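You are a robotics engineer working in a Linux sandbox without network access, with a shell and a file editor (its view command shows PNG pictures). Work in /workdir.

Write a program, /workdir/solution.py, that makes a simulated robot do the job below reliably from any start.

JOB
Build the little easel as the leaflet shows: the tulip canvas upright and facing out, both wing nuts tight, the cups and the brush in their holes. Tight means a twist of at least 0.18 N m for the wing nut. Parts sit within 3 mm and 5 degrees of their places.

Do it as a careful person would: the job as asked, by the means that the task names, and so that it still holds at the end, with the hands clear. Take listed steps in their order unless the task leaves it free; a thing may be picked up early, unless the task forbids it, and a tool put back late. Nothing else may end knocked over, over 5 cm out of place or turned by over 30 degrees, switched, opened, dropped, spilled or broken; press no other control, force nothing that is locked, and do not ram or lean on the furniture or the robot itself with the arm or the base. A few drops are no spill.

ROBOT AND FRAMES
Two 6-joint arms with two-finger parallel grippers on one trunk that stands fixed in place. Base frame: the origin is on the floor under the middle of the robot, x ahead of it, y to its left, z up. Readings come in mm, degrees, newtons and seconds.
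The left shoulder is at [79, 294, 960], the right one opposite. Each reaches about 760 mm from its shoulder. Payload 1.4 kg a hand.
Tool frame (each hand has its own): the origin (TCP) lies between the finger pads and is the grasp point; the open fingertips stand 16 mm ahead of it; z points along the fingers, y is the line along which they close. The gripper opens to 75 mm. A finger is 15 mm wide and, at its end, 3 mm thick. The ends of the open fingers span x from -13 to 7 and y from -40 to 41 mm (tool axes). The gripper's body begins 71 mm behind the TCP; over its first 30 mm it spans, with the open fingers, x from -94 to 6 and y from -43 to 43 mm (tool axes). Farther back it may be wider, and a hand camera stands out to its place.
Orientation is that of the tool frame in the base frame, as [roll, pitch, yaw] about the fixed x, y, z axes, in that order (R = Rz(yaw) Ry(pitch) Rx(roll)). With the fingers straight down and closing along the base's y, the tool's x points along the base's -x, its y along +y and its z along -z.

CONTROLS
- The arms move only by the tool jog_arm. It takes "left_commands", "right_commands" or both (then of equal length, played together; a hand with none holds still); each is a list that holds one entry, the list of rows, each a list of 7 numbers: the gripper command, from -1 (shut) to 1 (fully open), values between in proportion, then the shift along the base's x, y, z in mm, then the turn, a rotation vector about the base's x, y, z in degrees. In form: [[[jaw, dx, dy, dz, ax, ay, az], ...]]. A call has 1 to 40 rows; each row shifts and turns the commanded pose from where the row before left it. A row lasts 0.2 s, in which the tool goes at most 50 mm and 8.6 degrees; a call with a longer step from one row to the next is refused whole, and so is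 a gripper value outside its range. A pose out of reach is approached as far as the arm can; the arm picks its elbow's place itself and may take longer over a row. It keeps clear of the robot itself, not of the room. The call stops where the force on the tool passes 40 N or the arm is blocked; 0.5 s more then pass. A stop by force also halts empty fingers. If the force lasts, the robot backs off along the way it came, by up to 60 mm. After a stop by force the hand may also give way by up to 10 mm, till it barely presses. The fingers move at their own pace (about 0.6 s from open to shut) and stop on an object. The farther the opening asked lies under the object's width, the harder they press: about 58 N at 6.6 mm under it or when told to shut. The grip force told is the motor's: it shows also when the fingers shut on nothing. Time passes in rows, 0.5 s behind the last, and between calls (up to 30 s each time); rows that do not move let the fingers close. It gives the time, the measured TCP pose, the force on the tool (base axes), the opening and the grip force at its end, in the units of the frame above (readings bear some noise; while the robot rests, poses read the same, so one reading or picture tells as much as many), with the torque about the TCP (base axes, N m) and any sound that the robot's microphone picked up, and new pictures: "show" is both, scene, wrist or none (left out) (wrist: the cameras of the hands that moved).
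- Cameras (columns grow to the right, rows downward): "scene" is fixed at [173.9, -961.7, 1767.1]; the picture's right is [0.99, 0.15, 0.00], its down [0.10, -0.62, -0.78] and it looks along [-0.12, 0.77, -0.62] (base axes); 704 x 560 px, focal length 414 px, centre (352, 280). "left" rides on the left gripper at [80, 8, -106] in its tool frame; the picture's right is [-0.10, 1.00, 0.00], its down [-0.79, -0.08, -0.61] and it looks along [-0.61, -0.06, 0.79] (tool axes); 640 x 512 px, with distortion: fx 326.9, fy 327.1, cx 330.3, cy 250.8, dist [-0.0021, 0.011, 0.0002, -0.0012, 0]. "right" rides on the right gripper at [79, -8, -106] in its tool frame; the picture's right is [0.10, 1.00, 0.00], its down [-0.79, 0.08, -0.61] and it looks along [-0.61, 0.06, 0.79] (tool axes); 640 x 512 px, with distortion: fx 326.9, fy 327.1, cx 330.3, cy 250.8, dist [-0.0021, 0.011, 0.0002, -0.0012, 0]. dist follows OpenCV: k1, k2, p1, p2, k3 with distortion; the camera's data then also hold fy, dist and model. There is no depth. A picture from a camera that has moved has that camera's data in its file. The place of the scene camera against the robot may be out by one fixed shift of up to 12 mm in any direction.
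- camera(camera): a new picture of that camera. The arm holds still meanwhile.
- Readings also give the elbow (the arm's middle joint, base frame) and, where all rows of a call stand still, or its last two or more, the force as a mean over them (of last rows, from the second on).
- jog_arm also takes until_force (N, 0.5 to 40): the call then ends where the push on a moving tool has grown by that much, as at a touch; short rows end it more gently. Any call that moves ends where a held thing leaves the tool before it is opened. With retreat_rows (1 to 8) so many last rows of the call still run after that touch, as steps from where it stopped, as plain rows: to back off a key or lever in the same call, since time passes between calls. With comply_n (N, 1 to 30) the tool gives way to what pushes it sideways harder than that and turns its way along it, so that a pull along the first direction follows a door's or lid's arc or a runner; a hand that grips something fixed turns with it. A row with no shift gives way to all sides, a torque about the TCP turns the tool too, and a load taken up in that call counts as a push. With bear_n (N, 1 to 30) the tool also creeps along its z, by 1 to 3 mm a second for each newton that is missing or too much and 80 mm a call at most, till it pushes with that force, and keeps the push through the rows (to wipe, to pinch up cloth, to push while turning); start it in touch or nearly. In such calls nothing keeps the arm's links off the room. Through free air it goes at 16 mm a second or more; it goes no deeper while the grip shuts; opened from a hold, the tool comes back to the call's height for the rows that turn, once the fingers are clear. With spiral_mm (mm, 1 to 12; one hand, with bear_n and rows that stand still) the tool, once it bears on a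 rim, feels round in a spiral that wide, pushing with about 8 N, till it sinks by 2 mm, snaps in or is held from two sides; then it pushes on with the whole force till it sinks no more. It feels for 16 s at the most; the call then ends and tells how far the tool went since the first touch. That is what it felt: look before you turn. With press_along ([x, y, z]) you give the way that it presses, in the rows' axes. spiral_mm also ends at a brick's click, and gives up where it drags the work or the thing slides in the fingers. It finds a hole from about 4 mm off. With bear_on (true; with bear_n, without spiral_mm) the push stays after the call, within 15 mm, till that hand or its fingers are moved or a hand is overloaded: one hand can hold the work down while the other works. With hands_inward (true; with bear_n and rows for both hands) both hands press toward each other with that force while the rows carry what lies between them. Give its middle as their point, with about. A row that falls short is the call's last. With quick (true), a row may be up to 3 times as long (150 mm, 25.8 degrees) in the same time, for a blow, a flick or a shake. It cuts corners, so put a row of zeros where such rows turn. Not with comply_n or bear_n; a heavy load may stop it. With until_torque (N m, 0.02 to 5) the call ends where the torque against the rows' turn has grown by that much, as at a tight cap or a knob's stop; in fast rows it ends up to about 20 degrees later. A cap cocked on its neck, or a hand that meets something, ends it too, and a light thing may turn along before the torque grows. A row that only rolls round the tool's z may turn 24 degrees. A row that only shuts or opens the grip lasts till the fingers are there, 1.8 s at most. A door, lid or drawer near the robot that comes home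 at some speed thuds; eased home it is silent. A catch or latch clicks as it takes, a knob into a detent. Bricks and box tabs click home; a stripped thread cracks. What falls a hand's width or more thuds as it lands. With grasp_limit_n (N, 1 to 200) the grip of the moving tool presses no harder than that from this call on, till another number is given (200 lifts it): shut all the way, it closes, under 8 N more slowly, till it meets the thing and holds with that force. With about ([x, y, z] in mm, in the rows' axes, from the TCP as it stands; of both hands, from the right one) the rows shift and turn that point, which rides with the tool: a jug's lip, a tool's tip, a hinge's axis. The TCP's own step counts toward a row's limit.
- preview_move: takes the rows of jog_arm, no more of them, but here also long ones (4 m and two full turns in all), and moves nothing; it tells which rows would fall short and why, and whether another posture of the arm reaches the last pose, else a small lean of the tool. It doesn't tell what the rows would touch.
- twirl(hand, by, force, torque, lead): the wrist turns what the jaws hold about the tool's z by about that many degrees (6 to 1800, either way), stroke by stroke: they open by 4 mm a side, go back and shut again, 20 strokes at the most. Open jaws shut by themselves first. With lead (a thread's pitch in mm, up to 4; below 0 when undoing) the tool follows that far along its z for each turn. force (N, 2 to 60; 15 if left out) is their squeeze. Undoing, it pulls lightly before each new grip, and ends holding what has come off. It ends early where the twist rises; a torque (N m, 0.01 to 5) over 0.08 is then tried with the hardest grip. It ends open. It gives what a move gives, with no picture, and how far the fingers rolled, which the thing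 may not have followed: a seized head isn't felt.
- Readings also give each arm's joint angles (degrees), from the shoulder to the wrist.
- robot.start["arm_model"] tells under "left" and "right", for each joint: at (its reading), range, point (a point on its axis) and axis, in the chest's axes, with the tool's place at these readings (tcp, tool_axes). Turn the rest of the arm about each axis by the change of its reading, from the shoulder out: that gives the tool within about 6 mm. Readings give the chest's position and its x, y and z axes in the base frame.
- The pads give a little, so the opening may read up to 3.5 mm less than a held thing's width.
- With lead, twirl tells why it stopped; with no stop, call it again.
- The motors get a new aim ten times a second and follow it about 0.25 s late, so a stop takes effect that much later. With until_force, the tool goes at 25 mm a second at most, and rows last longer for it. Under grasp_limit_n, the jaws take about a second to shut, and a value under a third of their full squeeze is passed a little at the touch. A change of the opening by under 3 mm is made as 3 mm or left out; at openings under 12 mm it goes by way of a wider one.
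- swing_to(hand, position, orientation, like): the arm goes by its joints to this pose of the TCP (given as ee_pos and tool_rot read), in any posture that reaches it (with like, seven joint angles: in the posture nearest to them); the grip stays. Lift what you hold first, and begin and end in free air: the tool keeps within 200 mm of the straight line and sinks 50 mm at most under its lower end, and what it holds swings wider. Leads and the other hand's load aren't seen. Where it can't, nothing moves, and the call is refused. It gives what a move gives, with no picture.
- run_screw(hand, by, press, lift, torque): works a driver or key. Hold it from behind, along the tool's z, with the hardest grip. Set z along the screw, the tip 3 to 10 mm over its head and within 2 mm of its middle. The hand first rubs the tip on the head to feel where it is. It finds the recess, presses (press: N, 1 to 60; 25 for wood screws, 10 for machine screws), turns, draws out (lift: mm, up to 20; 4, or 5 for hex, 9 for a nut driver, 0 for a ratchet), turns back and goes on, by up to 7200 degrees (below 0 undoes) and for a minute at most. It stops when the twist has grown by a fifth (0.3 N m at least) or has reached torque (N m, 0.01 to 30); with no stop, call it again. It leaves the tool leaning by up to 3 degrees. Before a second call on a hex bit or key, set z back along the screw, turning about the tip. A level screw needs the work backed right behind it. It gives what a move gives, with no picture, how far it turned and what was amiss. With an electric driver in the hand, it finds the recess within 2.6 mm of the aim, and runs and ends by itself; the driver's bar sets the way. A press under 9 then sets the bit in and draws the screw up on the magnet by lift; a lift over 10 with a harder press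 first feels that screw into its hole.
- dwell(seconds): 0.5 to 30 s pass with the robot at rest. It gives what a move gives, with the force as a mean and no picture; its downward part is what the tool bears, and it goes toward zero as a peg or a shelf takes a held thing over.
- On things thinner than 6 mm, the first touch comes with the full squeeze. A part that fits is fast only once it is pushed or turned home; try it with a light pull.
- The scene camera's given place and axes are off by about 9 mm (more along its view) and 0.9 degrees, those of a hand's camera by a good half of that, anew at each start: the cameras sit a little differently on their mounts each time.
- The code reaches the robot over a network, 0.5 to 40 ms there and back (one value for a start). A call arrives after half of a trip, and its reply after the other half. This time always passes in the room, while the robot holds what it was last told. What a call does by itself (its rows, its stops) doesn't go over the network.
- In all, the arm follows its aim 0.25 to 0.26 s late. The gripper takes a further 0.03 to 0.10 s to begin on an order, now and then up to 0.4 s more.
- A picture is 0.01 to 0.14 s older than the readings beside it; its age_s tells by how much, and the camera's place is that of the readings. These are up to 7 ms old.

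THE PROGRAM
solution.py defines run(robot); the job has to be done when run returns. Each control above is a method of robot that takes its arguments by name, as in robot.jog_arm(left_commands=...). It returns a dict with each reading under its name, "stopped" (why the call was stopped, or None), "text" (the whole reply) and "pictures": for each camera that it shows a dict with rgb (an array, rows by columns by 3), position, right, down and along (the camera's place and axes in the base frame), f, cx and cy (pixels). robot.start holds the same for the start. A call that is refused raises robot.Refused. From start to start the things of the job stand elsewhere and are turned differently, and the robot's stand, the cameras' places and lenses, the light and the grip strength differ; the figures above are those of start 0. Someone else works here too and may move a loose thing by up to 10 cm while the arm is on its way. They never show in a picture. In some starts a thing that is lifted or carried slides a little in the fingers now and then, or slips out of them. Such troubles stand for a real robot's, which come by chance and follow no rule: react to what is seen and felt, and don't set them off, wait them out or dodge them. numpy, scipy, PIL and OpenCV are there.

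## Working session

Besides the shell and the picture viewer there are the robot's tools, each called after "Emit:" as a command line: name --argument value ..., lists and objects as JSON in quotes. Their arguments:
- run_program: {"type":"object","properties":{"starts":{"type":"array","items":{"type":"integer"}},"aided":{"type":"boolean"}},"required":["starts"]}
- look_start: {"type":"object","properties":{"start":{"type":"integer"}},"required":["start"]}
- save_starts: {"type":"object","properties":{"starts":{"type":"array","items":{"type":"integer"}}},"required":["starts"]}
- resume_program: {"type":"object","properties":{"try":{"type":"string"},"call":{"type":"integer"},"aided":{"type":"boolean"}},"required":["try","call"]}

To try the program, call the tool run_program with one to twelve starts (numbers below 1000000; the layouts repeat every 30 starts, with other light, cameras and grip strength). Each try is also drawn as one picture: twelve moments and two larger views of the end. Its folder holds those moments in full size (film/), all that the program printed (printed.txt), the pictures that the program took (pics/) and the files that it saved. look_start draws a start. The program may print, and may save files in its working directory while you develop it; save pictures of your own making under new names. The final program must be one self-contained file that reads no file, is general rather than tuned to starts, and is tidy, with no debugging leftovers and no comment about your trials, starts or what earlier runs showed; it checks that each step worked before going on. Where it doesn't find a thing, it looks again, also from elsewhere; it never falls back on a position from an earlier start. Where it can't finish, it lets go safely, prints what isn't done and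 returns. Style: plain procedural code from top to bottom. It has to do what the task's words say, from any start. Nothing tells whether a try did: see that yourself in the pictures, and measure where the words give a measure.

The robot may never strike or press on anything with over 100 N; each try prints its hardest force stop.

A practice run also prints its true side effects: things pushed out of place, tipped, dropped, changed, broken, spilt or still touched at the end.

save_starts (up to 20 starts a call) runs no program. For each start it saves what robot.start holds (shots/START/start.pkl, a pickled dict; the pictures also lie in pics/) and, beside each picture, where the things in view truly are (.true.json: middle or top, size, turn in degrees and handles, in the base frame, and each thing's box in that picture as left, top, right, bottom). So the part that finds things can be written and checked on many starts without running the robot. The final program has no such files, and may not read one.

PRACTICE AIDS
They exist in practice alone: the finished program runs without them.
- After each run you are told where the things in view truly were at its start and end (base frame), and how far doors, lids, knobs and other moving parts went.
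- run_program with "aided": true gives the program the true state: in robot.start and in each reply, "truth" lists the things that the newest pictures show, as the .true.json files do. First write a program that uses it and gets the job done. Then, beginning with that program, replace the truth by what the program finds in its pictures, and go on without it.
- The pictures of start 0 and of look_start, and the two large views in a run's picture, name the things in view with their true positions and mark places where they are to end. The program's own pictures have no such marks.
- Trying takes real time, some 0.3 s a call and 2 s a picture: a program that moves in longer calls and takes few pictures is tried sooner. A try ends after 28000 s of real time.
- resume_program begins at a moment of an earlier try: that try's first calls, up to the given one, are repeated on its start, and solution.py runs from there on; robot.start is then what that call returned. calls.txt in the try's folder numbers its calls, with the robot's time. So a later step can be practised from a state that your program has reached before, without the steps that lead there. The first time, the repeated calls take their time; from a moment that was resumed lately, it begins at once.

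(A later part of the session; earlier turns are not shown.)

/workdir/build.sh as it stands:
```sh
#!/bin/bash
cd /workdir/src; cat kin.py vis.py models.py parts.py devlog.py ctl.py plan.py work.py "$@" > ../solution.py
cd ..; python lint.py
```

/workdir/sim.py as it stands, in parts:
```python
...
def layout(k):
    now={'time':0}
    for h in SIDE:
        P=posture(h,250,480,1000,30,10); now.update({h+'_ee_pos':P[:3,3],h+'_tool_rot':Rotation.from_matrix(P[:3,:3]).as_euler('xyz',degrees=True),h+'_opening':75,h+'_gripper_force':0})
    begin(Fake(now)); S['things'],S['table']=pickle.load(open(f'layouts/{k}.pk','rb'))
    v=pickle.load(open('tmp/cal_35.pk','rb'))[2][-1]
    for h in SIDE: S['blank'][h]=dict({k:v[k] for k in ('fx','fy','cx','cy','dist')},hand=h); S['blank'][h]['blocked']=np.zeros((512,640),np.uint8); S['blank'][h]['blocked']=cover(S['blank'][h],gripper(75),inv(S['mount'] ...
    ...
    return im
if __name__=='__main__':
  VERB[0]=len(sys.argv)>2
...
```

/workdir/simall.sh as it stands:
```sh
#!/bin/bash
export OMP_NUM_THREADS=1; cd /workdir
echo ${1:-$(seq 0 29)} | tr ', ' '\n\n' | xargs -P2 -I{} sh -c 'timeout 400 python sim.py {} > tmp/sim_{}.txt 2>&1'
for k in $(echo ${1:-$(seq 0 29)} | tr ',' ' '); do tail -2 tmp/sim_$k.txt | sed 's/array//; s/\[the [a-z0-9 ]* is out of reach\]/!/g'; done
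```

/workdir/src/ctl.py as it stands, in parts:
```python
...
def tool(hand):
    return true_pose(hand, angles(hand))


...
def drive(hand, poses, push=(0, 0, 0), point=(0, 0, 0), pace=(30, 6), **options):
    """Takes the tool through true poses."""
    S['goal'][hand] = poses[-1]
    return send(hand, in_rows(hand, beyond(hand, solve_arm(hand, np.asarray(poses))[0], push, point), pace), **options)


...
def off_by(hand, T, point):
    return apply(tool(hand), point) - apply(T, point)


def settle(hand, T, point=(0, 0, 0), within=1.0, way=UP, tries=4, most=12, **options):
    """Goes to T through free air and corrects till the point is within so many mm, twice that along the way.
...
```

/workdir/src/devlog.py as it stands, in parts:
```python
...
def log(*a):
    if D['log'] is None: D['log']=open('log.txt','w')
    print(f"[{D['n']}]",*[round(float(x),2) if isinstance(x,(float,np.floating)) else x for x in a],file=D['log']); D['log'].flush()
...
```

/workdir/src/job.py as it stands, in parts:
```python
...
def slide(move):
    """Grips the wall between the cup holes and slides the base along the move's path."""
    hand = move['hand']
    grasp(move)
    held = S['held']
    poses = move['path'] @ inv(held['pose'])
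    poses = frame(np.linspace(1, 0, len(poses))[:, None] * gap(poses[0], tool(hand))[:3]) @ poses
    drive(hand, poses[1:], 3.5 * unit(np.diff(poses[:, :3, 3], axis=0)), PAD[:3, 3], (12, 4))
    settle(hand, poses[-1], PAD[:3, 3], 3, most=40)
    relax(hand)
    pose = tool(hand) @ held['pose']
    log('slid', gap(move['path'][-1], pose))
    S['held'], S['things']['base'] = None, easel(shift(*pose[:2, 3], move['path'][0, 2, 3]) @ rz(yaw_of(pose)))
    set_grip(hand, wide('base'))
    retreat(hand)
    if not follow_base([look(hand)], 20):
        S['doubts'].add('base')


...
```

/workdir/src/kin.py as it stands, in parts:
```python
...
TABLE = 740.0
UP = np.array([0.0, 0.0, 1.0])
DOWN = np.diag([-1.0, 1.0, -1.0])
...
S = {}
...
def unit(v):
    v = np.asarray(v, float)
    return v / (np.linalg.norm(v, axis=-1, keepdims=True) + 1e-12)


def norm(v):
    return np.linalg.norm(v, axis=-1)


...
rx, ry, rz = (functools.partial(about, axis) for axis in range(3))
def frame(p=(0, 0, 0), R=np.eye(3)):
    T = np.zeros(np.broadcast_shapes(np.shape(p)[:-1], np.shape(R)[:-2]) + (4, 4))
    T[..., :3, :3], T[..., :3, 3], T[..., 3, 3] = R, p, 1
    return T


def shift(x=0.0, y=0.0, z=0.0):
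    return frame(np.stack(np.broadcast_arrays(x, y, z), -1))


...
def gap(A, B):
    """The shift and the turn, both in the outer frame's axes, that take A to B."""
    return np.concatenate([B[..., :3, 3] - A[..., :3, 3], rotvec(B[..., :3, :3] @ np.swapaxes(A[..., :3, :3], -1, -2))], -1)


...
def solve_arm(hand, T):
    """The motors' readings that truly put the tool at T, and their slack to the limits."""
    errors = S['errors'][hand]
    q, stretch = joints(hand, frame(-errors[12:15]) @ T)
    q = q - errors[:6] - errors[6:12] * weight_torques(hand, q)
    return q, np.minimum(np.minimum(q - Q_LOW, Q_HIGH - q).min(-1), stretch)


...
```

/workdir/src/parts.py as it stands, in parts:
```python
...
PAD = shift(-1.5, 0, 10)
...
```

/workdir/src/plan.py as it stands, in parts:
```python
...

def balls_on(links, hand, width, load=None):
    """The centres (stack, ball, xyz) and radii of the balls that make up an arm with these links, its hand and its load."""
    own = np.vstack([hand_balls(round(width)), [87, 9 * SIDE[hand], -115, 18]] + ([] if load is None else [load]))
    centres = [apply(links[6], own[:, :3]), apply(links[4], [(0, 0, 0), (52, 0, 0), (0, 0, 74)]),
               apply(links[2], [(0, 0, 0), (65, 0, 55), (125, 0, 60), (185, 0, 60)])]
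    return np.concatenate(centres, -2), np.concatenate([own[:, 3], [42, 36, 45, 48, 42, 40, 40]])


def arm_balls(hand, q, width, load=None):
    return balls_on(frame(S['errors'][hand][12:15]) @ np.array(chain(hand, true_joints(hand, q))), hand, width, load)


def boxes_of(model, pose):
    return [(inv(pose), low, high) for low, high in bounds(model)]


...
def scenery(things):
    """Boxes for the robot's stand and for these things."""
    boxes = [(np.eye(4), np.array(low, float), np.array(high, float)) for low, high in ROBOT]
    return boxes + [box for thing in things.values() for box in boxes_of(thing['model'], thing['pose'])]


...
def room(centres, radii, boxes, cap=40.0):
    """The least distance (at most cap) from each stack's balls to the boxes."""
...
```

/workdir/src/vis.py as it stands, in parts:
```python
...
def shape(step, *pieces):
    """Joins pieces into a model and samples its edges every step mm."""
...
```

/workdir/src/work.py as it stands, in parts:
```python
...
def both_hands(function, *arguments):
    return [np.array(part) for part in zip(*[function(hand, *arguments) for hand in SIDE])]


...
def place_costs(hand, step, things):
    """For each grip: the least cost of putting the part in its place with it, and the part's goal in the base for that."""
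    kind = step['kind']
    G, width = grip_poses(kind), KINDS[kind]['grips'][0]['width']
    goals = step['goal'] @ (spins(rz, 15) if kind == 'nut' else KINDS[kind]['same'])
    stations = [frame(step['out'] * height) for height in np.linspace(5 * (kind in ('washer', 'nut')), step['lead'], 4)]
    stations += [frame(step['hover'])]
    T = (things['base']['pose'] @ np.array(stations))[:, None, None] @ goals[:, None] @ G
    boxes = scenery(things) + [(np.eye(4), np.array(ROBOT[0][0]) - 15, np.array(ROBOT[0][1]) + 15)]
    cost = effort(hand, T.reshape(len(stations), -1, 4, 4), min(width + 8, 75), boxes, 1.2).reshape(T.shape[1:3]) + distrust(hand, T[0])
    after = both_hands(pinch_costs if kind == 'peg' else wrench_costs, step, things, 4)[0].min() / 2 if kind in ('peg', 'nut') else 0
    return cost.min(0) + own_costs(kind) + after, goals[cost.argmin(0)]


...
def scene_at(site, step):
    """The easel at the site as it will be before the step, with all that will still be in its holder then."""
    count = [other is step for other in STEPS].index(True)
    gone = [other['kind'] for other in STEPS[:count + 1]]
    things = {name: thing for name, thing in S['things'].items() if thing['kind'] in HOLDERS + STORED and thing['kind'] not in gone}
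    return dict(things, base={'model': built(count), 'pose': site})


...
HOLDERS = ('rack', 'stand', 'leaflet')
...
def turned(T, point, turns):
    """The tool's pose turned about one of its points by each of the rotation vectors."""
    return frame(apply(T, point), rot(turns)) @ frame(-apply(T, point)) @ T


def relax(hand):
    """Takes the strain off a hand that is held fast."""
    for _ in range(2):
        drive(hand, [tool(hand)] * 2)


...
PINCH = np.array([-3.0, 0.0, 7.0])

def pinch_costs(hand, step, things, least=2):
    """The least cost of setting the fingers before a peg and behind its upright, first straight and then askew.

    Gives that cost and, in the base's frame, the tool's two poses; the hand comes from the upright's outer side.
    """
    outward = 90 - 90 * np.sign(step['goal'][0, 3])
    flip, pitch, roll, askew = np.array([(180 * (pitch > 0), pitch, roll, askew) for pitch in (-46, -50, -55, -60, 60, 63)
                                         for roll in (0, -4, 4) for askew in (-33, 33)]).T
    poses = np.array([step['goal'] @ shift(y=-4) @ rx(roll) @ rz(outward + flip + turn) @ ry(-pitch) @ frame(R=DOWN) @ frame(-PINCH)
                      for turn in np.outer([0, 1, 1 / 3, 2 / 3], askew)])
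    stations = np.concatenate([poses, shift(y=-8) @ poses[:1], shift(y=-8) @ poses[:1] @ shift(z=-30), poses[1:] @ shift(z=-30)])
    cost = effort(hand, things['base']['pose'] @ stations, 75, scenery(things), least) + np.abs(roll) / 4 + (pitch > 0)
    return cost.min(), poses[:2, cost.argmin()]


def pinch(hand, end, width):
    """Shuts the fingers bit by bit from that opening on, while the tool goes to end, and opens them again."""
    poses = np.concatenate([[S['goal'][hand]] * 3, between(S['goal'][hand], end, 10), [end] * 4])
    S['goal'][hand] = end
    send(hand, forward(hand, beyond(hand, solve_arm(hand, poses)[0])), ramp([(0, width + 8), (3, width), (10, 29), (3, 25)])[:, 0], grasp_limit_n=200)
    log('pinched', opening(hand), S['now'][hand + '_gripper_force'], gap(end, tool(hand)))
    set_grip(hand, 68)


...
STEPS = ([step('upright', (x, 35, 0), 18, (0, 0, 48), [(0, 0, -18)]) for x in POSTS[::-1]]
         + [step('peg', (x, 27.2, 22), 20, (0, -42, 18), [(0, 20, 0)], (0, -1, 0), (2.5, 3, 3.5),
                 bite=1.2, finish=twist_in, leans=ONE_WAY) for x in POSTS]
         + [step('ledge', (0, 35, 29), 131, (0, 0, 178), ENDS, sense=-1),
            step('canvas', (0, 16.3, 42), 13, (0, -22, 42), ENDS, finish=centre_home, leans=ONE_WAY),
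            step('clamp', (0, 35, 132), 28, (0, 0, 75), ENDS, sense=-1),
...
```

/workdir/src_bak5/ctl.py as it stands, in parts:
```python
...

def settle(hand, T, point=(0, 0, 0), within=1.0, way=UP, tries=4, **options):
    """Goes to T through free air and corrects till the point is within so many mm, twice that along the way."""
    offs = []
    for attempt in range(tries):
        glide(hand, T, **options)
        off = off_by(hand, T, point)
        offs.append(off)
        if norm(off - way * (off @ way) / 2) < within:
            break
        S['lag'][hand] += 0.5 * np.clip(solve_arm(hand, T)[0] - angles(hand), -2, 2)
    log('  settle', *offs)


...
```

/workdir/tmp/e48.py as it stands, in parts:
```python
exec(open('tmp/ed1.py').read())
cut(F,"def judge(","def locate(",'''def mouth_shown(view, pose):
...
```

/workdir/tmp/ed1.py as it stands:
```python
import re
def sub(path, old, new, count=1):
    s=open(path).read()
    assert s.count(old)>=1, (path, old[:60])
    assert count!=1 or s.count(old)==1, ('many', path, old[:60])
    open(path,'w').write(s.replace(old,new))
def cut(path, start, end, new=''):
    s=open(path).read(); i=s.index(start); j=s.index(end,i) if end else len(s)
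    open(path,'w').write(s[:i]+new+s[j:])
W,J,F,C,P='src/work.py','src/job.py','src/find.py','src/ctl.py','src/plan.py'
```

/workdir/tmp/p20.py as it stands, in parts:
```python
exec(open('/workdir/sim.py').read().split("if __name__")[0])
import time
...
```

```bash
cd /workdir && export OMP_NUM_THREADS=1; cat fake.py; (timeout 200 python sim.py 5 v > tmp/v5.txt 2>&1 &); timeout 200 python sim.py 10 v > tmp/v10.txt 2>&1; cut -c1-260 tmp/v5.txt | head -30; cut -c1-400 tmp/v10.txt | head -30
```

```text
# offline kinematic stand-in, for planner tests
import sys,os,glob,time,pickle,json
os.chdir('/workdir')
FILES=['kin','vis','models','parts','devlog','ctl','plan','find','work','job']
for f in FILES:
    if os.path.exists(f'src/{f}.py'): exec(compile(open(f'src/{f}.py').read(),f'src/{f}.py','exec'))
from tools_m import *
VERB=[0]
def log(*a):
    if VERB[0]: print(*[round(float(x),2) if isinstance(x,(float,np.floating)) else x for x in a])
def log_call(*a): D['n']+=1
def log_fit(*a): pass
def log_truth(*a): pass
def checkpoint(**k): pass
class Fake:
    class Refused(Exception): pass
    def __init__(s,now): s.now=dict(now,stopped=None,text=''); s.start=s.now; s.width=0
    def jog_arm(s,**kw):
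        s.now=dict(s.now)
        for h in SIDE:
            if h+'_commands' not in kw: continue
            T=S['aim'][h].copy()
            for r in kw[h+'_commands'][0]:
                assert norm(np.array(r[1:4]))<=50 and norm(np.array(r[4:]))<=8.6,r
                T=frame(T[:3,3]+r[1:4],rot(r[4:])@T[:3,:3]); s.now['time']+=.2
            s.now[h+'_ee_pos']=T[:3,3].tolist(); s.now[h+'_tool_rot']=Rotation.from_matrix(T[:3,:3]).as_euler('xyz',degrees=True).tolist()
            s.now[h+'_opening']=max((r[0]+1)*37.5,s.width if r[0]==-1 else 0); s.now['time']+=.5
        return s.now
def look(hand):
    D['v']+=1; q=angles(hand); return dict(S['blank'][hand],hand=hand,q=q,opening=opening(hand),pose=camera_pose(hand,q),n=0)
def sight(view,name,*a,**k):
    S['robot'].width=KINDS[S['things'][name]['kind']]['grips'][0]['width']-.7; return dict(support=1,count=200,pose=S['things'][name]['pose'])
def tinted(v): return v
def sight_held(view,*a,**k): return dict(support=1,count=200,pose=S['held']['pose'])
def line_up(step,hands): D['v']+=len(hands); return 2
def resume(path):
    e=restore(None,path); S['robot']=Fake(S['now']); S['now']=S['robot'].now; return e

TRUE={'easel base':('base',(0,0,-13)),'easel upright':('upright',(0,0,82.5)),'ledge peg':('peg',(0,-1,0)),'canvas ledge':('ledge',(0,-10.25,13)),'tulip canvas':('canvas',(0,0,45)),
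'canvas clamp':('clamp',(0,-14.6,6)),'easel crossbar':('crossbar',(0,0,6)),'washer':('washer',(0,0,1)),'wing nut':('nut',(0,0,8)),'dipper cup':('cup',(0,0,21)),'red paintbrush':('brush',(0,0,65))}
def things_from_truth(tr):
    out={}
    for t in tr:
        if t['name'] not in TRUE: continue
        kind,c=TRUE[t['name']]; P=shift(*t['centre'])@rz(t['yaw'])@(ry(90) if kind=='upright' else np.eye(4))@inv(frame(c))
        name=kind if kind not in('upright','peg','washer','nut','cup') else kind+(' 2' if kind+' 1' in out else ' 1')
        out[name]=dict(kind=kind,model=KINDS[kind]['model'],pose=P)
    b,c=out['brush']['pose'][:3,3],out['canvas']['pose'][:3,3]
    out['rack']=dict(kind='rack',model=RACK,pose=shift(b[0],b[1],TABLE)); out['stand']=dict(kind='stand',model=STAND,pose=shift(c[0],c[1],TABLE)@rz(-90))
    out['leaflet']=dict(kind='leaflet',model=shape(10,block(-5,100,-230,230,0,80),block(40,200,-230,230,80,170),block(90,200,-230,230,170,270)),pose=shift(b[0]+105,b[1]+230,TABLE))
    S['table']=(b[0]-348,b[1]-400,b[1]+800)
    return out
SURVEY = [(400, 370, 1020, 5, 25), (300, 330, 1000, 0, 0), (300, 200, 990, -90, 0), (330, 110, 1000, -80, 22), (400, 110, 1020, -15, 25), (310, 100, 990, -20, 0)]
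7 sites [423. 167.] -91: inf [415. 140.] -80: inf [400. 180.] -90: inf [385. 160.] -90: 61.5 [400. 140.] -110: inf [415. 160.] -100: inf [430. 180.] -90: inf [415. 200.] -70: inf [400. 180.] -100: inf [385. 200.] -100: inf [385. 120.] -110: inf [415. 140.] -70
11 slide plan 6.58 [423.17 167.39 404.12 163.41 385.   160.  ] ['peg 1'] [('left', 31, np.float64(2.4))]
11 === MOVE peg 1 left 11.53 0.0 [365.29 559.03]
14 slide plan 3.58 [423.17 167.39 404.12 163.41 385.   160.  ] [] [('left', 31, np.float64(2.4))]
14 slid [ 6.98 -3.86  7.9  -0.83 -1.42 -0.01]
21 sites [400. 160.] -90: inf [415. 140.] -80: inf [415. 180.] -90: inf [430. 160.] -90: inf [385. 140.] -100: inf [385. 180.] -90: inf [415. 160.] -110: inf [400. 160.] -80: inf [400. 180.] -110: inf [385. 140.] -70: inf [385. 100.] -110: inf [415. 180.] -80:
31 TROUBLE the base cannot be slid to a place within reach 
35 TROUBLE the base cannot be slid to a place within reach 
39 TROUBLE the base cannot be slid to a place within reach 
5 (array([430., -80.]), -90) mv(peg 1 l 12) slide [the base cannot be slid to a place within reach] [the base cannot be slid to a place within reach] [the base cannot be slid to a place within reach] FAILED the base cannot be slid to a place within reach 39s
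8 sites [400. 100.] -100: inf [385.  60.] -90: 55.3 [471.  69.] -86: inf [415.  60.] -90: inf [385.  80.] -90: 57.5 [385.  40.] -80: inf [430.  80.] -90: inf [400. 100.] -110: inf [415.  40.] -70: inf [415.  80.] -70: inf [385.  60.] -110: inf [415.  80.] -110: inf [430.  60.] -70: inf [400.  60.] -70: inf [385. 100.] -90: 61.6 [400.  40.] -110: inf [415. 100.] -90: inf [400. 100.] -70: inf [430. 
23 slide plan 7.13 [470.71  68.84 427.82  63.99 385.    60.  ] ['peg 1'] [('left', 31, np.float64(2.4))]
24 === MOVE peg 1 right 10.99 0.0 [ 416.41 -473.7 ]
27 slide plan 4.13 [470.71  68.84 427.82  63.99 385.    60.  ] [] [('left', 31, np.float64(2.4))]
27 slid [ 3.16 -3.03  5.09 -0.67 -0.65 -0.01]
33 sites [400.  60.] -90: inf [415.  80.] -90: inf [400. 100.] -90: inf [430.  60.] -90: inf [385.  80.] -90: 54.8 [385.  40.] -100: inf [400.  40.] -70: inf [430. 100.] -90: inf [415.  60.] -70: inf [400.  80.] -110: inf [400.  80.] -70: inf [415. 100.] -110: inf [415. 100.] -70: inf [430.  80.] -110: inf [430.  80.] -70: inf [400. 120.] -70: inf [385.   0.] -110: inf [400.  40.] -110: inf [385. 
40 slide plan 3.59 [388.16  56.97 386.58  68.48 385.    80.  ] [] [('left', 31, np.float64(2.4))]
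40 slid [ 3.22 -2.82  4.79 -0.62 -0.66 -0.01]
47 sites [400.  80.] -90: inf [415.  60.] -90: inf [415. 100.] -90: inf [400.  40.] -80: inf [430.  80.] -90: inf [385. 100.] -90: 57.4 [400.  60.] -110: inf [385.  40.] -100: inf [415.  80.] -110: inf [415.  80.] -70: inf [400. 100.] -110: inf [400. 100.] -70: inf [385.  80.] -70: inf [430.  60.] -70: inf [430. 100.] -110: inf [400.  60.] -70: inf [385.   0.] -110: inf [385. 120.] -70: inf [415. 
55 slide plan 4.27 [388.22  77.18 386.61  88.59 385.   100.  ] [] [('left', 31, np.float64(2.4))]
55 slid [ 3.28 -2.61  4.53 -0.57 -0.67 -0.01]
60 sites [400.  80.] -90: inf [415. 100.] -90: inf [415.  60.] -90: inf [430.  80.] -90: inf [400.  40.] -80: inf [400. 100.] -110: inf [400. 100.] -70: inf [415.  80.] -110: inf [415.  80.] -70: inf [400.  60.] -110: inf [385.  40.] -100: inf [385.  80.] -70: inf [430.  60.] -70: inf [430. 100.] -110: inf [385. 120.] -70: inf [400.  60.] -70: inf [385.   0.] -110: inf [415.  40.] -70: inf [385.  
61 TROUBLE there is no room to build the easel 
66 sites [400.  80.] -90: inf [415. 100.] -90: inf [415.  60.] -90: inf [430.  80.] -90: inf [400.  40.] -80: inf [400. 100.] -110: inf [400. 100.] -70: inf [415.  80.] -110: inf [415.  80.] -70: inf [400.  60.] -110: inf [385.  40.] -100: inf [385.  80.] -70: inf [430.  60.] -70: inf [430. 100.] -110: inf [385. 120.] -70: inf [400.  60.] -70: inf [385.   0.] -110: inf [415.  40.] -70: inf [385.  
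66 TROUBLE there is no room to build the easel 
71 sites [400.  80.] -90: inf [415. 100.] -90: inf [415.  60.] -90: inf [430.  80.] -90: inf [400.  40.] -80: inf [400. 100.] -110: inf [400. 100.] -70: inf [415.  80.] -110: inf [415.  80.] -70: inf [400.  60.] -110: inf [385.  40.] -100: inf [385.  80.] -70: inf [430.  60.] -70: inf [430. 100.] -110: inf [385. 120.] -70: inf [400.  60.] -70: inf [385.   0.] -110: inf [415.  40.] -70: inf [385.  
71 TROUBLE there is no room to build the easel 
10 (array([385., 100.]), -90) mv(peg 1 r 11) slide slide slide [there is no room to build the easel] [there is no room to build the easel] [there is no room to build the easel] FAILED there is no room to build the easel 71s
```

```bash
cd /workdir && export OMP_NUM_THREADS=1; cat > tmp/s1.py <<'E'
import sys
exec(open('/workdir/sim.py').read().split("if __name__")[0])
src=open('src/plan.py').read()
def setr(r):
    a=src.index('def balls_on'); b=src.index('def arm_balls')
    exec(src[a:b].replace('-115, 18]','-115, %s]'%r),globals())
def why(site):
    out=[]
    for step in STEPS:
        things, kind = scene_at(site, step), step['kind']
        cost = both_hands(place_costs, step, things)[0]
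        if np.isinf(cost.min()):
            a=''
            if kind=='peg': a='P' if np.isinf(both_hands(pinch_costs,step,things,4)[0].min()) else ''
            if kind=='nut': a='W' if np.isinf(both_hands(wrench_costs,step,things,4)[0].min()) else ''
            out.append(kind[:3]+a+('+' if step['goal'][0,3]>0 else '-'))
    return ','.join(out) or 'ok'
k=int(sys.argv[1]); layout(k); print({n:(t['pose'][:2,3].round().tolist()) for n,t in S['things'].items() if t['kind'] in HOLDERS})
ys=list(map(int,sys.argv[2].split(',')))
for r in (14,18):
    setr(r)
    for y in ys:
        print(r,y,' | '.join('%d:%s'%(x,why(shift(x,y,766)@rz(-90))) for x in (370,376,382,388,394,400,410)),flush=True)
E
(timeout 500 python tmp/s1.py 5 130,160,190 > tmp/s5.txt 2>&1 &); timeout 500 python tmp/s1.py 10 40,70,100; sleep 3; cat tmp/s5.txt
```

```text
{'leaflet': [608.0, 85.0], 'rack': [465.0, -131.0], 'stand': [475.0, 310.0]}
14 40 370:peg-,peg+ | 376:peg-,peg+ | 382:ok | 388:ok | 394:ok | 400:pegP+ | 410:pegP+
14 70 370:peg-,peg+ | 376:peg-,peg+ | 382:ok | 388:ok | 394:pegP+ | 400:pegP+ | 410:pegP-,pegP+
14 100 370:peg-,peg+ | 376:peg-,peg+ | 382:ok | 388:ok | 394:pegP+ | 400:pegP-,pegP+ | 410:pegP-,pegP+
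18 40 370:peg-,peg+ | 376:peg-,peg+ | 382:ok | 388:ok | 394:pegP+ | 400:pegP+ | 410:pegP+
18 70 370:peg-,peg+ | 376:peg-,peg+ | 382:ok | 388:pegP+ | 394:pegP+ | 400:pegP+ | 410:pegP-,pegP+
18 100 370:peg-,peg+ | 376:peg-,peg+ | 382:ok | 388:ok | 394:pegP+ | 400:pegP-,pegP+ | 410:pegP-,pegP+
{'leaflet': [582.0, 254.0], 'rack': [466.0, -32.0], 'stand': [476.0, 408.0]}
14 130 370:peg-,peg+ | 376:peg-,peg+ | 382:ok | 388:ok | 394:pegP+ | 400:pegP+ | 410:pegP+
14 160 370:peg-,peg+ | 376:peg-,peg+ | 382:ok | 388:ok | 394:pegP+ | 400:pegP+ | 410:pegP-,pegP+
14 190 370:peg-,peg+ | 376:pegP-,peg+ | 382:pegP- | 388:pegP- | 394:pegP-,pegP+ | 400:pegP-,pegP+ | 410:pegP-,pegP+
18 130 370:peg-,peg+ | 376:peg-,peg+ | 382:ok | 388:ok | 394:pegP+ | 400:pegP+ | 410:pegP+
18 160 370:peg-,peg+ | 376:peg-,peg+ | 382:ok | 388:ok | 394:pegP+ | 400:pegP+ | 410:pegP-,pegP+
18 190 370:peg-,peg+ | 376:pegP-,peg+ | 382:pegP- | 388:pegP- | 394:pegP-,pegP+ | 400:pegP-,pegP+ | 410:pegP-,pegP+,led-
```

```bash
cd /workdir && export OMP_NUM_THREADS=1; cat > tmp/s2.py <<'E'
import sys
exec(open('/workdir/sim.py').read().split("if __name__")[0])
src=open('src/work.py').read()
def setr(r):
    a=src.index('def pinch_costs'); b=src.index('def pinch(')
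    exec(src[a:b].replace('roll in (0, -4, 4)','roll in %s'%(r,)),globals())
k=int(sys.argv[1]); layout(k); print({n:(t['pose'][:2,3].round().tolist()) for n,t in S['things'].items() if t['kind'] in HOLDERS})
ys=list(map(int,sys.argv[2].split(',')))
def top(y,least,step):
    best=None
    for x in range(376,430,3):
        site=shift(x,y,766)@rz(-90)
        if np.isfinite(both_hands(pinch_costs,step,scene_at(site,step),least)[0].min()): best=x
        elif best: break
    return best
for r in ((0,-4,4),(0,-4,4,-8,8)):
    setr(r)
    for least in (4,2):
        print(r,least,' | '.join('%d:%s/%s'%(y,top(y,least,STEPS[2]),top(y,least,STEPS[3])) for y in ys),flush=True)
E
(timeout 500 python tmp/s2.py 5 110,130,150,170,190 > tmp/s5.txt 2>&1 &); timeout 500 python tmp/s2.py 10 20,40,60,80,100; sleep 3; cat tmp/s5.txt; grep -h "pinched\|^\[[0-9]*\] pinch \|slid \[" runs/045_start{100,107,118}/log.txt 2>/dev/null | cut -c1-120 | head -30; ls runs | grep 045
```

```text
{'leaflet': [608.0, 85.0], 'rack': [465.0, -131.0], 'stand': [475.0, 310.0]}
(0, -4, 4) 4 20:415/382 | 40:409/391 | 60:403/385 | 80:403/385 | 100:394/388
(0, -4, 4) 2 20:418/382 | 40:415/397 | 60:406/391 | 80:403/388 | 100:394/391
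(0, -4, 4, -8, 8) 4 20:415/382 | 40:409/391 | 60:403/385 | 80:403/385 | 100:394/388
(0, -4, 4, -8, 8) 2 20:418/388 | 40:415/397 | 60:406/391 | 80:403/388 | 100:400/391
{'leaflet': [582.0, 254.0], 'rack': [466.0, -32.0], 'stand': [476.0, 408.0]}
(0, -4, 4) 4 110:421/382 | 130:412/391 | 150:403/388 | 170:None/388 | 190:None/388
(0, -4, 4) 2 110:424/382 | 130:415/394 | 150:406/391 | 170:406/391 | 190:None/391
(0, -4, 4, -8, 8) 4 110:421/382 | 130:412/391 | 150:403/388 | 170:None/388 | 190:None/388
(0, -4, 4, -8, 8) 2 110:427/388 | 130:415/397 | 150:406/391 | 170:406/391 | 190:None/391
045_start120
045_start124
045_start129
045_start133
045_start138
045_start141
045_start142
045_start144
045_start145
045_start147
```

```bash
cd /workdir && export OMP_NUM_THREADS=1; cat > tmp/s3.py <<'E'
import sys
exec(open('/workdir/sim.py').read().split("if __name__")[0])
layout(10); step=STEPS[3]
for x in (385,400):
  site=shift(x,60,766)@rz(-90); things=scene_at(site,step); hand='right'
  outward = 90 - 90 * np.sign(step['goal'][0, 3])
  flip, pitch, roll, askew = np.array([(180 * (pitch > 0), pitch, roll, askew) for pitch in (-46, -50, -55, -60, 60, 63) for roll in (0,) for askew in (-33, 33)]).T
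  poses = np.array([step['goal'] @ shift(y=-4) @ rx(roll) @ rz(outward + flip + turn) @ ry(-pitch) @ frame(R=DOWN) @ frame(-PINCH) for turn in np.outer([0, 1, 1 / 3, 2 / 3], askew)])
  stations = site@np.concatenate([poses, shift(y=-8) @ poses[:1], shift(y=-8) @ poses[:1] @ shift(z=-30), poses[1:] @ shift(z=-30)])
  for hand in ('right',):
    q,slack=solve_arm(hand,stations)
    for j in range(len(pitch)):
        c,r=arm_balls(hand,q[:,j],75); out=[]
        for n,bx in [('robot',scenery({}))]+[(n,boxes_of(t['model'],t['pose'])) for n,t in things.items()]:
            d=room(c.reshape(-1,1,3),np.zeros(1),bx,200).reshape(c.shape[:2])-r
            if d.min()<6: i=np.unravel_index(d.argmin(),d.shape); out.append('%s %.0f st%d ball%d'%(n,d.min(),i[0],i[1]-len(r)))
        print(x,hand,pitch[j],askew[j],'slack %.0f'%slack[:,j].min(),'st',slack[:,j].argmin(),out,'floor %.0f'%(c[...,2]-r-TABLE).min())
E
timeout 500 python tmp/s3.py
```

```text
385 right -46 -33 slack -45 st 1 ['rack 1 st2 ball-29', 'brush -10 st0 ball-6', 'base 4 st1 ball-30'] floor 30
385 right -46 33 slack -5 st 4 ['rack 3 st0 ball-29', 'brush -42 st3 ball-12', 'base 3 st1 ball-8'] floor 30
385 right -50 -33 slack -46 st 1 ['rack -5 st2 ball-29', 'brush -18 st0 ball-6', 'base -4 st1 ball-30'] floor 23
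385 right -50 33 slack -6 st 4 ['rack -2 st0 ball-29', 'brush -39 st8 ball-13'] floor 23
385 right -55 -33 slack -48 st 1 ['rack -9 st0 ball-20', 'brush -23 st0 ball-6', 'base -13 st1 ball-30'] floor 14
385 right -55 33 slack -8 st 4 ['rack -11 st1 ball-22', 'brush -34 st8 ball-13', 'base 2 st0 ball-36'] floor 14
385 right -60 -33 slack -49 st 1 ['rack -13 st0 ball-20', 'brush -18 st0 ball-6', 'base -18 st1 ball-30'] floor 5
385 right -60 33 slack -10 st 4 ['rack -16 st1 ball-22', 'brush -36 st3 ball-13', 'base -6 st0 ball-36'] floor 5
385 right 60 -33 slack 35 st 6 ['base 2 st4 ball-70'] floor 13
385 right 60 33 slack 7 st 6 ['rack -17 st2 ball-8', 'brush -15 st3 ball-8', 'base 2 st4 ball-70'] floor 13
385 right 63 -33 slack 33 st 5 ['base 2 st4 ball-70'] floor 5
385 right 63 33 slack 3 st 6 ['rack -24 st3 ball-8', 'brush -16 st3 ball-8', 'washer 1 3 st7 ball-8', 'base 2 st4 ball-70'] floor 5
400 right -46 -33 slack -44 st 1 ['rack 0 st2 ball-29', 'brush -12 st0 ball-6', 'base 4 st1 ball-30'] floor 30
400 right -46 33 slack -4 st 4 ['rack 1 st1 ball-30', 'brush -33 st3 ball-12', 'base 3 st1 ball-8'] floor 30
400 right -50 -33 slack -45 st 1 ['rack -7 st2 ball-29', 'brush -21 st0 ball-6', 'base -4 st1 ball-30'] floor 23
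400 right -50 33 slack -5 st 4 ['rack -6 st1 ball-30', 'brush -30 st3 ball-13'] floor 23
400 right -55 -33 slack -47 st 1 ['rack -12 st0 ball-20', 'brush -27 st0 ball-6', 'base -13 st1 ball-30'] floor 14
400 right -55 33 slack -6 st 4 ['rack -12 st0 ball-20', 'brush -33 st3 ball-13', 'base 2 st0 ball-36'] floor 14
400 right -60 -33 slack -48 st 1 ['rack -19 st0 ball-20', 'brush -22 st0 ball-6', 'base -18 st1 ball-30'] floor 5
400 right -60 33 slack -9 st 4 ['rack -19 st0 ball-20', 'brush -34 st3 ball-13', 'base -6 st0 ball-36'] floor 5
400 right 60 -33 slack 35 st 5 ['rack -7 st0 ball-8', 'base 2 st4 ball-70'] floor 13
400 right 60 33 slack 5 st 6 ['rack -17 st2 ball-8', 'brush -13 st2 ball-8', 'base 2 st4 ball-70'] floor 13
400 right 63 -33 slack 32 st 5 ['rack -8 st0 ball-8', 'brush 4 st0 ball-12', 'base 2 st4 ball-70'] floor 5
400 right 63 33 slack 2 st 6 ['rack -24 st2 ball-8', 'brush -14 st2 ball-8', 'washer 1 2 st7 ball-8', 'base 2 st4 ball-70'] floor 5
```

```bash
cd /workdir && grep -h "\] slid \[" runs/04[345]_start*/log.txt | cut -c1-70 | head -40; for d in runs/04[345]_start*; do s=${d##*start}; k=$((s%30)); case $k in 5|10|11|17|23|27|28) echo $d $k $(grep -c TROUBLE $d/log.txt) $(grep END $d/log.txt) ; grep "easel moved" $d/log.txt | head -5 | cut -c1-60;; esac; done
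```

```text
[57] slid [ 1.23  1.43  2.86 -0.12  0.68 -0.74]
[91] slid [ 5.74 -1.75  2.99  0.11 -0.75 -1.27]
[133] slid [ 2.   -4.77  0.93 -0.45  0.04 -1.26]
[165] slid [ 6.46 -1.17  1.77  0.15 -0.89 -0.92]
[85] slid [ 6.44  0.04  5.2   0.59 -1.4  -0.82]
[127] slid [12.06  3.1  11.89  0.86 -2.5   0.14]
[145] slid [ 2.24  3.6   3.79  0.13 -0.51  1.15]
[59] slid [ 4.58 -4.23  2.52 -0.76 -1.27 -0.7 ]
[89] slid [10.13 11.73 10.47  1.91 -1.86  1.6 ]
[79] slid [  1.32 -10.17   6.59  -1.33  -0.42  -3.28]
[99] slid [-0.15 -3.63  7.09 -0.17 -0.41 -0.19]
[60] slid [ 5.69 -8.55  6.77 -1.06 -1.31 -1.62]
[79] slid [ 3.86 -7.23  3.09 -0.85 -0.61 -1.89]
[98] slid [ 3.95 -5.9   4.32 -1.22 -0.68 -1.45]
[120] slid [ 2.54  2.47 10.3   0.06  0.39  1.67]
[140] slid [ 1.05  7.43  3.76  1.23 -0.48  0.48]
[63] slid [-1.74 -0.15  4.63  0.05  0.28 -1.45]
[57] slid [3.07 1.93 3.28 0.09 0.06 0.32]
[106] slid [ 5.86  4.78  7.04  0.55 -1.28  0.52]
[92] slid [10.7  15.9   9.24  1.97 -1.77  2.  ]
[112] slid [ 0.66  7.03  3.19  0.4  -0.36  1.36]
[89] slid [-1.4  -5.3   4.56 -0.6   1.2  -1.19]
[107] slid [ 8.16 -9.68 13.7  -1.11 -2.27 -2.18]
[127] slid [ 2.24 -2.84  3.41 -0.08 -0.36 -1.11]
[77] slid [-0.12 -5.21 12.54 -0.29  0.44 -4.18]
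[97] slid [ 6.57 -8.74  9.99 -0.71 -1.87 -2.21]
[117] slid [ 2.51 -3.36  3.23 -0.36 -0.19 -0.73]
[121] slid [ 0.62 -2.12  4.15 -0.03  0.82 -0.79]
[140] slid [  8.16 -10.88  11.61  -1.28  -2.4   -2.21]
[160] slid [ 3.18 -6.    6.99 -0.87 -1.34 -1.1 ]
[136] slid [ 7.57 -8.25  8.32 -1.06 -1.59 -2.37]
[156] slid [ 3.23 -3.53  3.7  -0.24 -0.35 -0.99]
[83] slid [ 3.56  1.92  4.86  1.16 -0.58 -1.25]
[431] slid [-4.53  8.71  4.2   1.1   0.81  1.03]
[453] slid [-5.14  4.45  2.17  0.72  1.27  0.15]
[89] slid [-8.48 14.14  8.92  2.28  0.12  1.2 ]
[108] slid [-5.31 11.7   4.25  1.69  0.77  3.02]
[126] slid [ 0.36  3.95  3.92  0.15 -0.06  1.63]
runs/043_start100 10 0 [90] END 0 302.5 98.08
runs/043_start107 17 9 [1207] END 15 2600.0 417.09
[349] easel moved [1.94 1.73 0.09]
[353] easel moved [-2.26 -2.05 -0.34]
[361] easel moved [2.15 1.94 0.31]
[382] easel moved [-1.6   1.82 -0.86]
[469] easel moved [ 1.56 -1.98  0.25]
runs/043_start118 28 2 [1042] END 15 2205.7 376.0
[304] easel moved [-2.9   0.74  0.32]
[308] easel moved [ 1.39 -2.73 -0.45]
[322] easel moved [ 0.61 -0.88  0.72]
[374] easel moved [-2.06  2.42  0.33]
[421] easel moved [ 2.32 -1.01 -0.11]
runs/043_start95 5 11 [441] END 3 948.0 121.65
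[63] easel moved [-0.62  0.32 -0.65]
[82] easel moved [ 0.38 -1.56 -0.78]
[101] easel moved [-0.69 -0.57 -0.63]
[262] easel moved [-0.29  3.76  0.24]
[290] easel moved [ 0.18 -3.28  0.06]
runs/045_start147 27 6 [1298] END 15 2542.2 247.88
[92] easel moved [-1.99  5.65  3.77]
[129] easel moved [-1.4   0.81  0.62]
[252] easel moved [ 1.44  1.64 -0.6 ]
[261] easel moved [-0.72  0.58  0.65]
[305] easel moved [ 0.92 -2.52 -0.83]
```

```bash
cd /workdir && grep -h -B1 -A6 "\] slid \[" runs/045_start*/log.txt | grep -v "^--" | grep "settle\|slid \[\|fit base" | cut -c1-170 | head -60
```

```text
[61]   settle [-2.31  0.29  4.8 ] [-1.86  0.79  4.38]
[63] slid [-1.74 -0.15  4.63  0.05  0.28 -1.45]
[66]   fit base n 233 sup 1.0 [ 0.46 -0.16  2.88 -0.26  0.34 -0.2 ]
[55]   settle [2.37 0.83 3.13]
[57] slid [3.07 1.93 3.28 0.09 0.06 0.32]
[60]   fit base n 227 sup 0.99 [ 0.34 -0.63  2.42 -0.34  0.21 -0.08]
[104]   settle [8.03 2.81 6.65] [7.45 2.62 6.06] [6.36 3.6  6.06] [5.84 3.98 5.94]
[106] slid [ 5.86  4.78  7.04  0.55 -1.28  0.52]
[109]   fit base n 206 sup 0.97 [-0.49 -0.77  2.37  0.39  0.01  0.16]
[90]   settle [11.25 15.23  8.12] [10.87 14.7   8.11] [10.39 14.29  7.81] [10.   13.79  7.91]
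[92] slid [10.7  15.9   9.24  1.97 -1.77  2.  ]
[95]   fit base n 197 sup 0.97 [-2.71 -0.09  4.03 -0.48  0.53  2.06]
[98]   fit base n 231 sup 0.99 [1.21 4.04 1.42 0.28 0.23 0.29]
[101]   settle [1.02 0.09 3.44] [ 0.51 -0.5   0.41]
[104]   settle [0.94 0.45 1.42] [1.25 0.34 1.64] [-0.91 -2.02 -0.96]
[110]   settle [0.06 6.8  3.12] [0.26 6.29 2.92] [0.4  5.98 2.85] [0.48 5.78 2.84]
[112] slid [ 0.66  7.03  3.19  0.4  -0.36  1.36]
[115]   fit base n 212 sup 0.99 [-0.27  0.16  1.82  0.17  0.19  0.48]
[87]   settle [-0.13 -5.14  5.34] [-0.29 -4.82  5.07] [-0.44 -4.86  4.52] [-0.44 -4.56  4.53]
[89] slid [-1.4  -5.3   4.56 -0.6   1.2  -1.19]
[92]   fit base n 113 sup 0.99 [-3.99 -0.68  4.06  0.09  0.28 -2.22]
[95]   fit base n 231 sup 1.0 [-0.81 -4.99  4.53 -0.49  0.5  -0.29]
[98]   settle [ 0.8  -0.01  2.63] [ 0.91 -0.02  1.23]
[99]   settle [0.53 0.45 0.53]
[105]   settle [ 9.24 -7.82 12.76] [ 6.95 -9.54 12.43] [ 8.35 -7.94 11.92] [ 8.06 -7.94 11.53]
[107] slid [ 8.16 -9.68 13.7  -1.11 -2.27 -2.18]
[110]   fit base n 199 sup 0.99 [-3.27 -1.66  6.77 -0.83  0.36 -1.37]
[113]   fit base n 226 sup 0.99 [ 1.56  5.69  2.42  0.59  0.09 -0.05]
[116]   settle [-1.22  1.07  1.29] [-0.7  -0.24  1.  ]
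[119]   settle [0.16 0.6  1.32] [ 0.06 -0.94 -0.25] [ 0.35 -0.35 -0.58]
[125]   settle [ 3.04 -2.3   2.83] [ 2.84 -1.98  2.84] [ 2.54 -1.94  2.96] [ 2.05 -1.59  3.01]
[127] slid [ 2.24 -2.84  3.41 -0.08 -0.36 -1.11]
[130]   fit base n 214 sup 1.0 [ 1.93 -2.02  2.53  0.6   0.24 -0.39]
[75]   settle [ 2.41 -2.25 13.31] [ 2.09 -2.05 12.52] [ 2.   -1.96 12.41] [ 2.09 -2.2  11.89]
[77] slid [-0.12 -5.21 12.54 -0.29  0.44 -4.18]
[80]   fit base n 101 sup 0.99 [-2.66 -0.88  3.18  0.08  0.51 -0.02]
[84]   fit base n 227 sup 1.0 [ 3.03 -3.57  2.09 -0.23  0.36 -0.63]
[87]   settle [ 0.37 -0.46  2.33] [ 0.67 -0.34  1.11]
[89]   settle [0.74 0.32 1.03] [ 0.   -0.42 -0.87]
[95]   settle [ 6.88 -7.29  8.85] [ 6.9  -6.97  8.56] [ 6.8  -6.98  8.67] [ 6.51 -6.68  7.96]
[97] slid [ 6.57 -8.74  9.99 -0.71 -1.87 -2.21]
[100]   fit base n 183 sup 0.98 [-2.93  0.13  2.37 -0.18  0.3  -0.48]
[103]   fit base n 228 sup 1.0 [-3.29  1.89  2.38  0.34  0.51 -0.01]
[106]   settle [2.18 2.52 2.46] [ 0.3   0.43 -0.41]
[109]   settle [1.3  2.14 1.27] [ 0.93 -0.06 -0.1 ] [-0.89 -0.38 -1.4 ]
[115]   settle [ 1.26 -3.74  2.7 ] [ 1.16 -3.33  2.6 ] [ 2.41 -2.83  2.86] [ 2.31 -2.61  2.96]
[117] slid [ 2.51 -3.36  3.23 -0.36 -0.19 -0.73]
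[120]   fit base n 210 sup 0.99 [ 0.56 -1.07  3.03  0.38  0.53 -0.34]
[119]   settle [ 1.44 -1.33  4.45]
[121] slid [ 0.62 -2.12  4.15 -0.03  0.82 -0.79]
[124]   fit base n 112 sup 1.0 [-0.64 -2.18  4.04  0.04  0.33 -1.25]
[127]   fit base n 232 sup 1.0 [ 1.03 -3.95  3.55 -0.38  0.35 -0.37]
[130]   settle [1.61 0.55 4.99] [-0.14 -0.04  0.26]
[132]   settle [ 1.   -0.65  1.56] [ 0.6  -0.36  0.76]
[138]   settle [ 9.65 -9.41  9.98] [ 9.34 -9.29  9.67] [ 9.06 -9.19  9.18] [ 8.95 -9.07  9.07]
[140] slid [  8.16 -10.88  11.61  -1.28  -2.4   -2.21]
[143]   fit base n 192 sup 1.0 [-3.64 -0.82  4.43 -0.53  0.2  -0.79]
[145]   fit base n 232 sup 0.99 [-0.59 -0.69  4.63 -0.55  0.33 -0.22]
[149]   settle [2.4  0.25 5.19] [2.09 0.93 0.98] [0.18 0.03 0.38]
[152]   settle [-0.58 -1.1   0.38] [-0.49 -1.02  0.38] [-1.12  1.16 -1.46]
```

```bash
cd /workdir && export OMP_NUM_THREADS=1; cat > tmp/e46.py <<'E'
exec(open('tmp/ed1.py').read())
sub(J,"""    drive(hand, poses[1:], 3.5 * unit(np.diff(poses[:, :3, 3], axis=0)), PAD[:3, 3], (12, 4))
    settle(hand, poses[-1], PAD[:3, 3], 3, most=40)
    relax(hand)
""","""    forces = 3.5 * unit(np.diff(poses[:, :3, 3], axis=0))
    drive(hand, poses[1:], forces, PAD[:3, 3], (12, 4))
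    force, lead = forces[-1], 0.0
    for _ in range(6):
        off, turn = off_by(hand, poses[-1], PAD[:3, 3]) * [1, 1, 0], gap(poses[-1], tool(hand))[5]
        log('  trailing', off, turn, force)
        if norm(off) < 2.2 and abs(turn) < 1.5:
            break
        force, lead = force - 0.25 * off, np.clip(lead - 0.7 * turn, -5, 5)
        force *= min(9 / norm(force), 1)
        drive(hand, [turned(poses[-1], PAD[:3, 3], lead * UP)] * 3, force, PAD[:3, 3], (6, 2))
    held['weight'] = 0
    relax(hand)
""")
sub(W,"step, things, 4)[0].min() / 2 if kind","step, things, 3)[0].min() / 2 if kind")
E
python tmp/e46.py && grep -n "most" src/*.py | grep -v "^src/plan\|^src/t\|^src/dev" | cut -c1-170; sed -n 1,60p src/kin.py
```

```text
src/ctl.py:79:    """Cuts a path of joint angles into commanded poses, at most pace mm and degrees apart."""
src/ctl.py:129:    """Goes straight to T, in rows of step mm at most."""
src/ctl.py:139:def settle(hand, T, point=(0, 0, 0), within=1.0, way=UP, tries=4, most=12, **options):
src/ctl.py:142:    A hand that stays farther off than most has met something.
src/ctl.py:149:        if norm(off) > most * (0.3 if not arrived else 0.75 if attempt else 1.1):
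src/job.py:68:    """Ways to slide the base to the site, each turning it mostly at one place, and their lengths."""
src/vis.py:182:    """Moves the model across the picture by up to reach px to where its edges find most support."""
src/work.py:100:    """A view of the thing from about that distance, from where most of it is in sight."""
src/work.py:400:    """Draws the open hand straight back to where it has most room."""
src/work.py:528:    """The spread, in a model's frame, that a fit has beyond its own reckoning: most along the line of sight."""
import contextlib
import functools
import itertools

import cv2
import numpy as np
from scipy.ndimage import minimum_filter1d
from scipy.spatial import ConvexHull
from scipy.spatial.transform import Rotation

GAMMA = 2.2
TABLE = 740.0
UP = np.array([0.0, 0.0, 1.0])
DOWN = np.diag([-1.0, 1.0, -1.0])
SIDE = {'left': 1.0, 'right': -1.0}
OTHER = {'left': 'right', 'right': 'left'}
Q_LOW = np.array([-148.0, -88.0, 30.0, -88.0, 2.0, -118.0])
Q_HIGH = np.array([173.0, 118.0, 175.0, 88.0, 178.0, 118.0])
STIFFNESS = np.array([1.4, 1.4, 1.4, 0.175, 0.175, 0.175])
WRIST = np.array([-44.0, 0.0, -166.3])
S = {}


# ---------------------------------------------------------------- rigid motions (mm, degrees; all take stacks)

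def unit(v):
    v = np.asarray(v, float)
    return v / (np.linalg.norm(v, axis=-1, keepdims=True) + 1e-12)


def norm(v):
    return np.linalg.norm(v, axis=-1)


def rot(v):
    return Rotation.from_rotvec(np.array(v, float), degrees=True).as_matrix()


def rotvec(R):
    return Rotation.from_matrix(np.array(R)).as_rotvec(degrees=True)


def about(axis, angle):
    a = np.radians(angle)
    i, j = (axis + 1) % 3, (axis + 2) % 3
    T = np.zeros(np.shape(a) + (4, 4))
    T[..., axis, axis] = T[..., 3, 3] = 1
    T[..., i, i] = T[..., j, j] = np.cos(a)
    T[..., j, i] = np.sin(a)
    T[..., i, j] = -np.sin(a)
    return T


rx, ry, rz = (functools.partial(about, axis) for axis in range(3))


def frame(p=(0, 0, 0), R=np.eye(3)):
    T = np.zeros(np.broadcast_shapes(np.shape(p)[:-1], np.shape(R)[:-2]) + (4, 4))
    T[..., :3, :3], T[..., :3, 3], T[..., 3, 3] = R, p, 1
    return T
```

```bash
cd /workdir && export OMP_NUM_THREADS=1; cat > tmp/e47.py <<'E'
exec(open('tmp/ed1.py').read())
sub(C,"tries=4, most=12, **options","tries=4, **options")
sub(C,"A hand that stays farther off than most has met something.","A hand that stays far off has met something.")
sub(C,"if norm(off) > most * (0.3 if not arrived else 0.75 if attempt else 1.1):","if norm(off) > (3.6 if not arrived else 9 if attempt else 13.2):")
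E
python tmp/e47.py && ./build.sh find.py job.py && timeout 560 ./simall.sh 5,10,17,28 | cut -c1-400
```

```text
5 (([385., 160.]), -90) mv(peg 1 l 11) slide slide slide slide slide slide slide slide slide slide slide slide slide slide slide slide slide slide slide slide slide slide slide slide slide slide slide slide slide slide slide slide slide slide slide slide slide slide slide slide slide slide slide slide slide slide slide slide slide slide slide slide slide slide slide slide slide slide slide slide s
10 (([385.,  60.]), -90) mv(peg 1 r 11) slide mv(nut 1 l 9) [the base cannot be slid to a place within reach] [the base cannot be slid to a place within reach] [the base cannot be slid to a place within reach] FAILED the base cannot be slid to a place within reach 54s
28 (([385., 100.]), -90) slide slide slide slide mv(upright 1 l 6) [the base cannot be slid to a place within reach] [the base cannot be slid to a place within reach] [the base cannot be slid to a place within reach] FAILED the base cannot be slid to a place within reach 67s
```

```bash
cd /workdir && export OMP_NUM_THREADS=1; timeout 40 python sim.py 5 v 2>&1 | grep -v sites | head -24 | cut -c1-200
```

```text
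13 slide plan 6.58 [423.17 167.39 404.12 163.41 385.   160.  ] ['peg 1'] [('left', 31, np.float64(2.4))]
13 === MOVE peg 1 left 11.33 0.0 [365.29 559.03]
16 slide plan 3.58 [423.17 167.39 404.12 163.41 385.   160.  ] [] [('left', 31, np.float64(2.4))]
16   trailing [-24.45   1.35  -0.  ] -0.57 [-3.42 -0.75 -0.  ]
16   trailing [ 26.38 -12.11   0.  ] 0.76 [ 2.69 -1.09 -0.  ]
16   trailing [-33.48  16.56  -0.  ] -0.61 [-3.9   1.94 -0.  ]
16   trailing [ 42.83 -21.35   0.  ] 0.83 [ 4.47 -2.2  -0.  ]
16   trailing [-54.79  27.35  -0.  ] -1.04 [-6.24  3.14 -0.  ]
16   trailing [ 69.35 -34.61   0.  ] 1.32 [ 7.46 -3.7  -0.  ]
16 slid [-72.01  34.65 -15.15   7.18  14.78  -1.45]
19 slide plan 4.5 [312.99 194.65 349.   177.29 385.   160.  ] [] [('left', 31, np.float64(2.9))]
19   trailing [ 25.59 -12.74   0.  ] 0.43 [ 3.11 -1.61 -0.  ]
19   trailing [-27.76  11.78   0.  ] -0.7 [-3.29  1.58 -0.  ]
19   trailing [ 29.54 -12.28   0.  ] 0.63 [ 3.65 -1.37 -0.  ]
19   trailing [-31.23  12.97   0.  ] -0.69 [-3.73  1.7  -0.  ]
19   trailing [ 33.09 -13.73   0.  ] 0.73 [ 4.07 -1.54 -0.  ]
19   trailing [-34.92  14.5    0.  ] -0.77 [-4.2   1.89 -0.  ]
19 slid [ 35.93 -14.19  10.28  -3.37  -7.77   0.81]
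22 slide plan 4.59 [420.93 145.81 403.02 153.03 385.   160.  ] [] [('left', 31, np.float64(2.4))]
22   trailing [-27.01  11.59  -0.  ] -0.42 [-3.28  1.23 -0.  ]
22   trailing [ 33.8  -16.69   0.  ] 0.72 [ 3.47 -1.67 -0.  ]
22   trailing [-43.34  21.6   -0.  ] -0.81 [-4.98  2.5  -0.  ]
22   trailing [ 55.24 -27.56   0.  ] 1.05 [ 5.86 -2.9  -0.  ]
22   trailing [-70.19  35.05  -0.  ] -1.34 [-7.95  3.99 -0.  ]
```

```bash
cd /workdir && export OMP_NUM_THREADS=1; sed -i 's/force - 0.25 \* off/force - 0.13 * off/; s/min(9 \/ norm(force), 1)/min(8 \/ norm(force), 1)/' src/job.py; timeout 25 python sim.py 5 v 2>&1 | grep -v sites | head -12 | cut -c1-200;  ./build.sh find.py job.py && timeout 500 ./simall.sh 5,10,17,28 | cut -c1-400
```

```text
13 slide plan 6.58 [423.17 167.39 404.12 163.41 385.   160.  ] ['peg 1'] [('left', 31, np.float64(2.4))]
13 === MOVE peg 1 left 11.33 0.0 [365.29 559.03]
16 slide plan 3.58 [423.17 167.39 404.12 163.41 385.   160.  ] [] [('left', 31, np.float64(2.4))]
16   trailing [-24.45   1.35  -0.  ] -0.57 [-3.42 -0.75 -0.  ]
16   trailing [ 1.99 -5.79  0.  ] 0.25 [-0.24 -0.93 -0.  ]
16   trailing [-1.53 -1.23  0.  ] 0.12 [-0.5  -0.17 -0.  ]
16 slid [-1.6  -1.08  1.23 -0.29  0.36  0.12]
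20 === FIT upright 1 left 1.71
5 (([383., 159.]), -90) mv(peg 1 l 11) slide uprL2 mv(upright 2 l 7 DRAG[ 77. -11.]) uprL2 mv(clamp l 15) pegL8 pinch5/inf mv(peg 2 l 12) pegL7 pinchinf/4 mv(ledge r 8) ledR4 canL2 claL2 mv(crossbar r 7) croL2 wasL5 wasL8 nutL3 wrench1/inf nutL3 wrench1/2 cupR3 cupL4 bruR1 73s
10 (([383.,  59.]), -90) mv(peg 1 r 11) slide uprL2 uprL2 pegR7 pinch4/inf mv(peg 2 l 12) pegL7 pinchinf/4 mv(ledge r 9) ledR4 canL2 claL2 mv(crossbar r 7) croR2 wasR5 wasR7 nutL4 wrench1/inf mv(nut 2 l 8 DRAG[ 21. -36.]) nutR5 wrench1/1 cupR3 cupR3 bruR1 86s
28 (([384.,  99.]), -90) slide uprL2 mv(upright 2 l 7 DRAG[ 2. 96.]) uprL2 mv(peg 2 l 12) pegL6 pinch3/inf mv(ledge r 29) mv(peg 1 l 21 a25) pegL6 pinchinf/4 ledR4 canL2 claL3 croL3 wasR8 wasR8 nutL2 wrench1/inf mv(nut 1 l 13 a8) nutL2 wrench1/1 cupR3 cupR3 bruR1 84s
```

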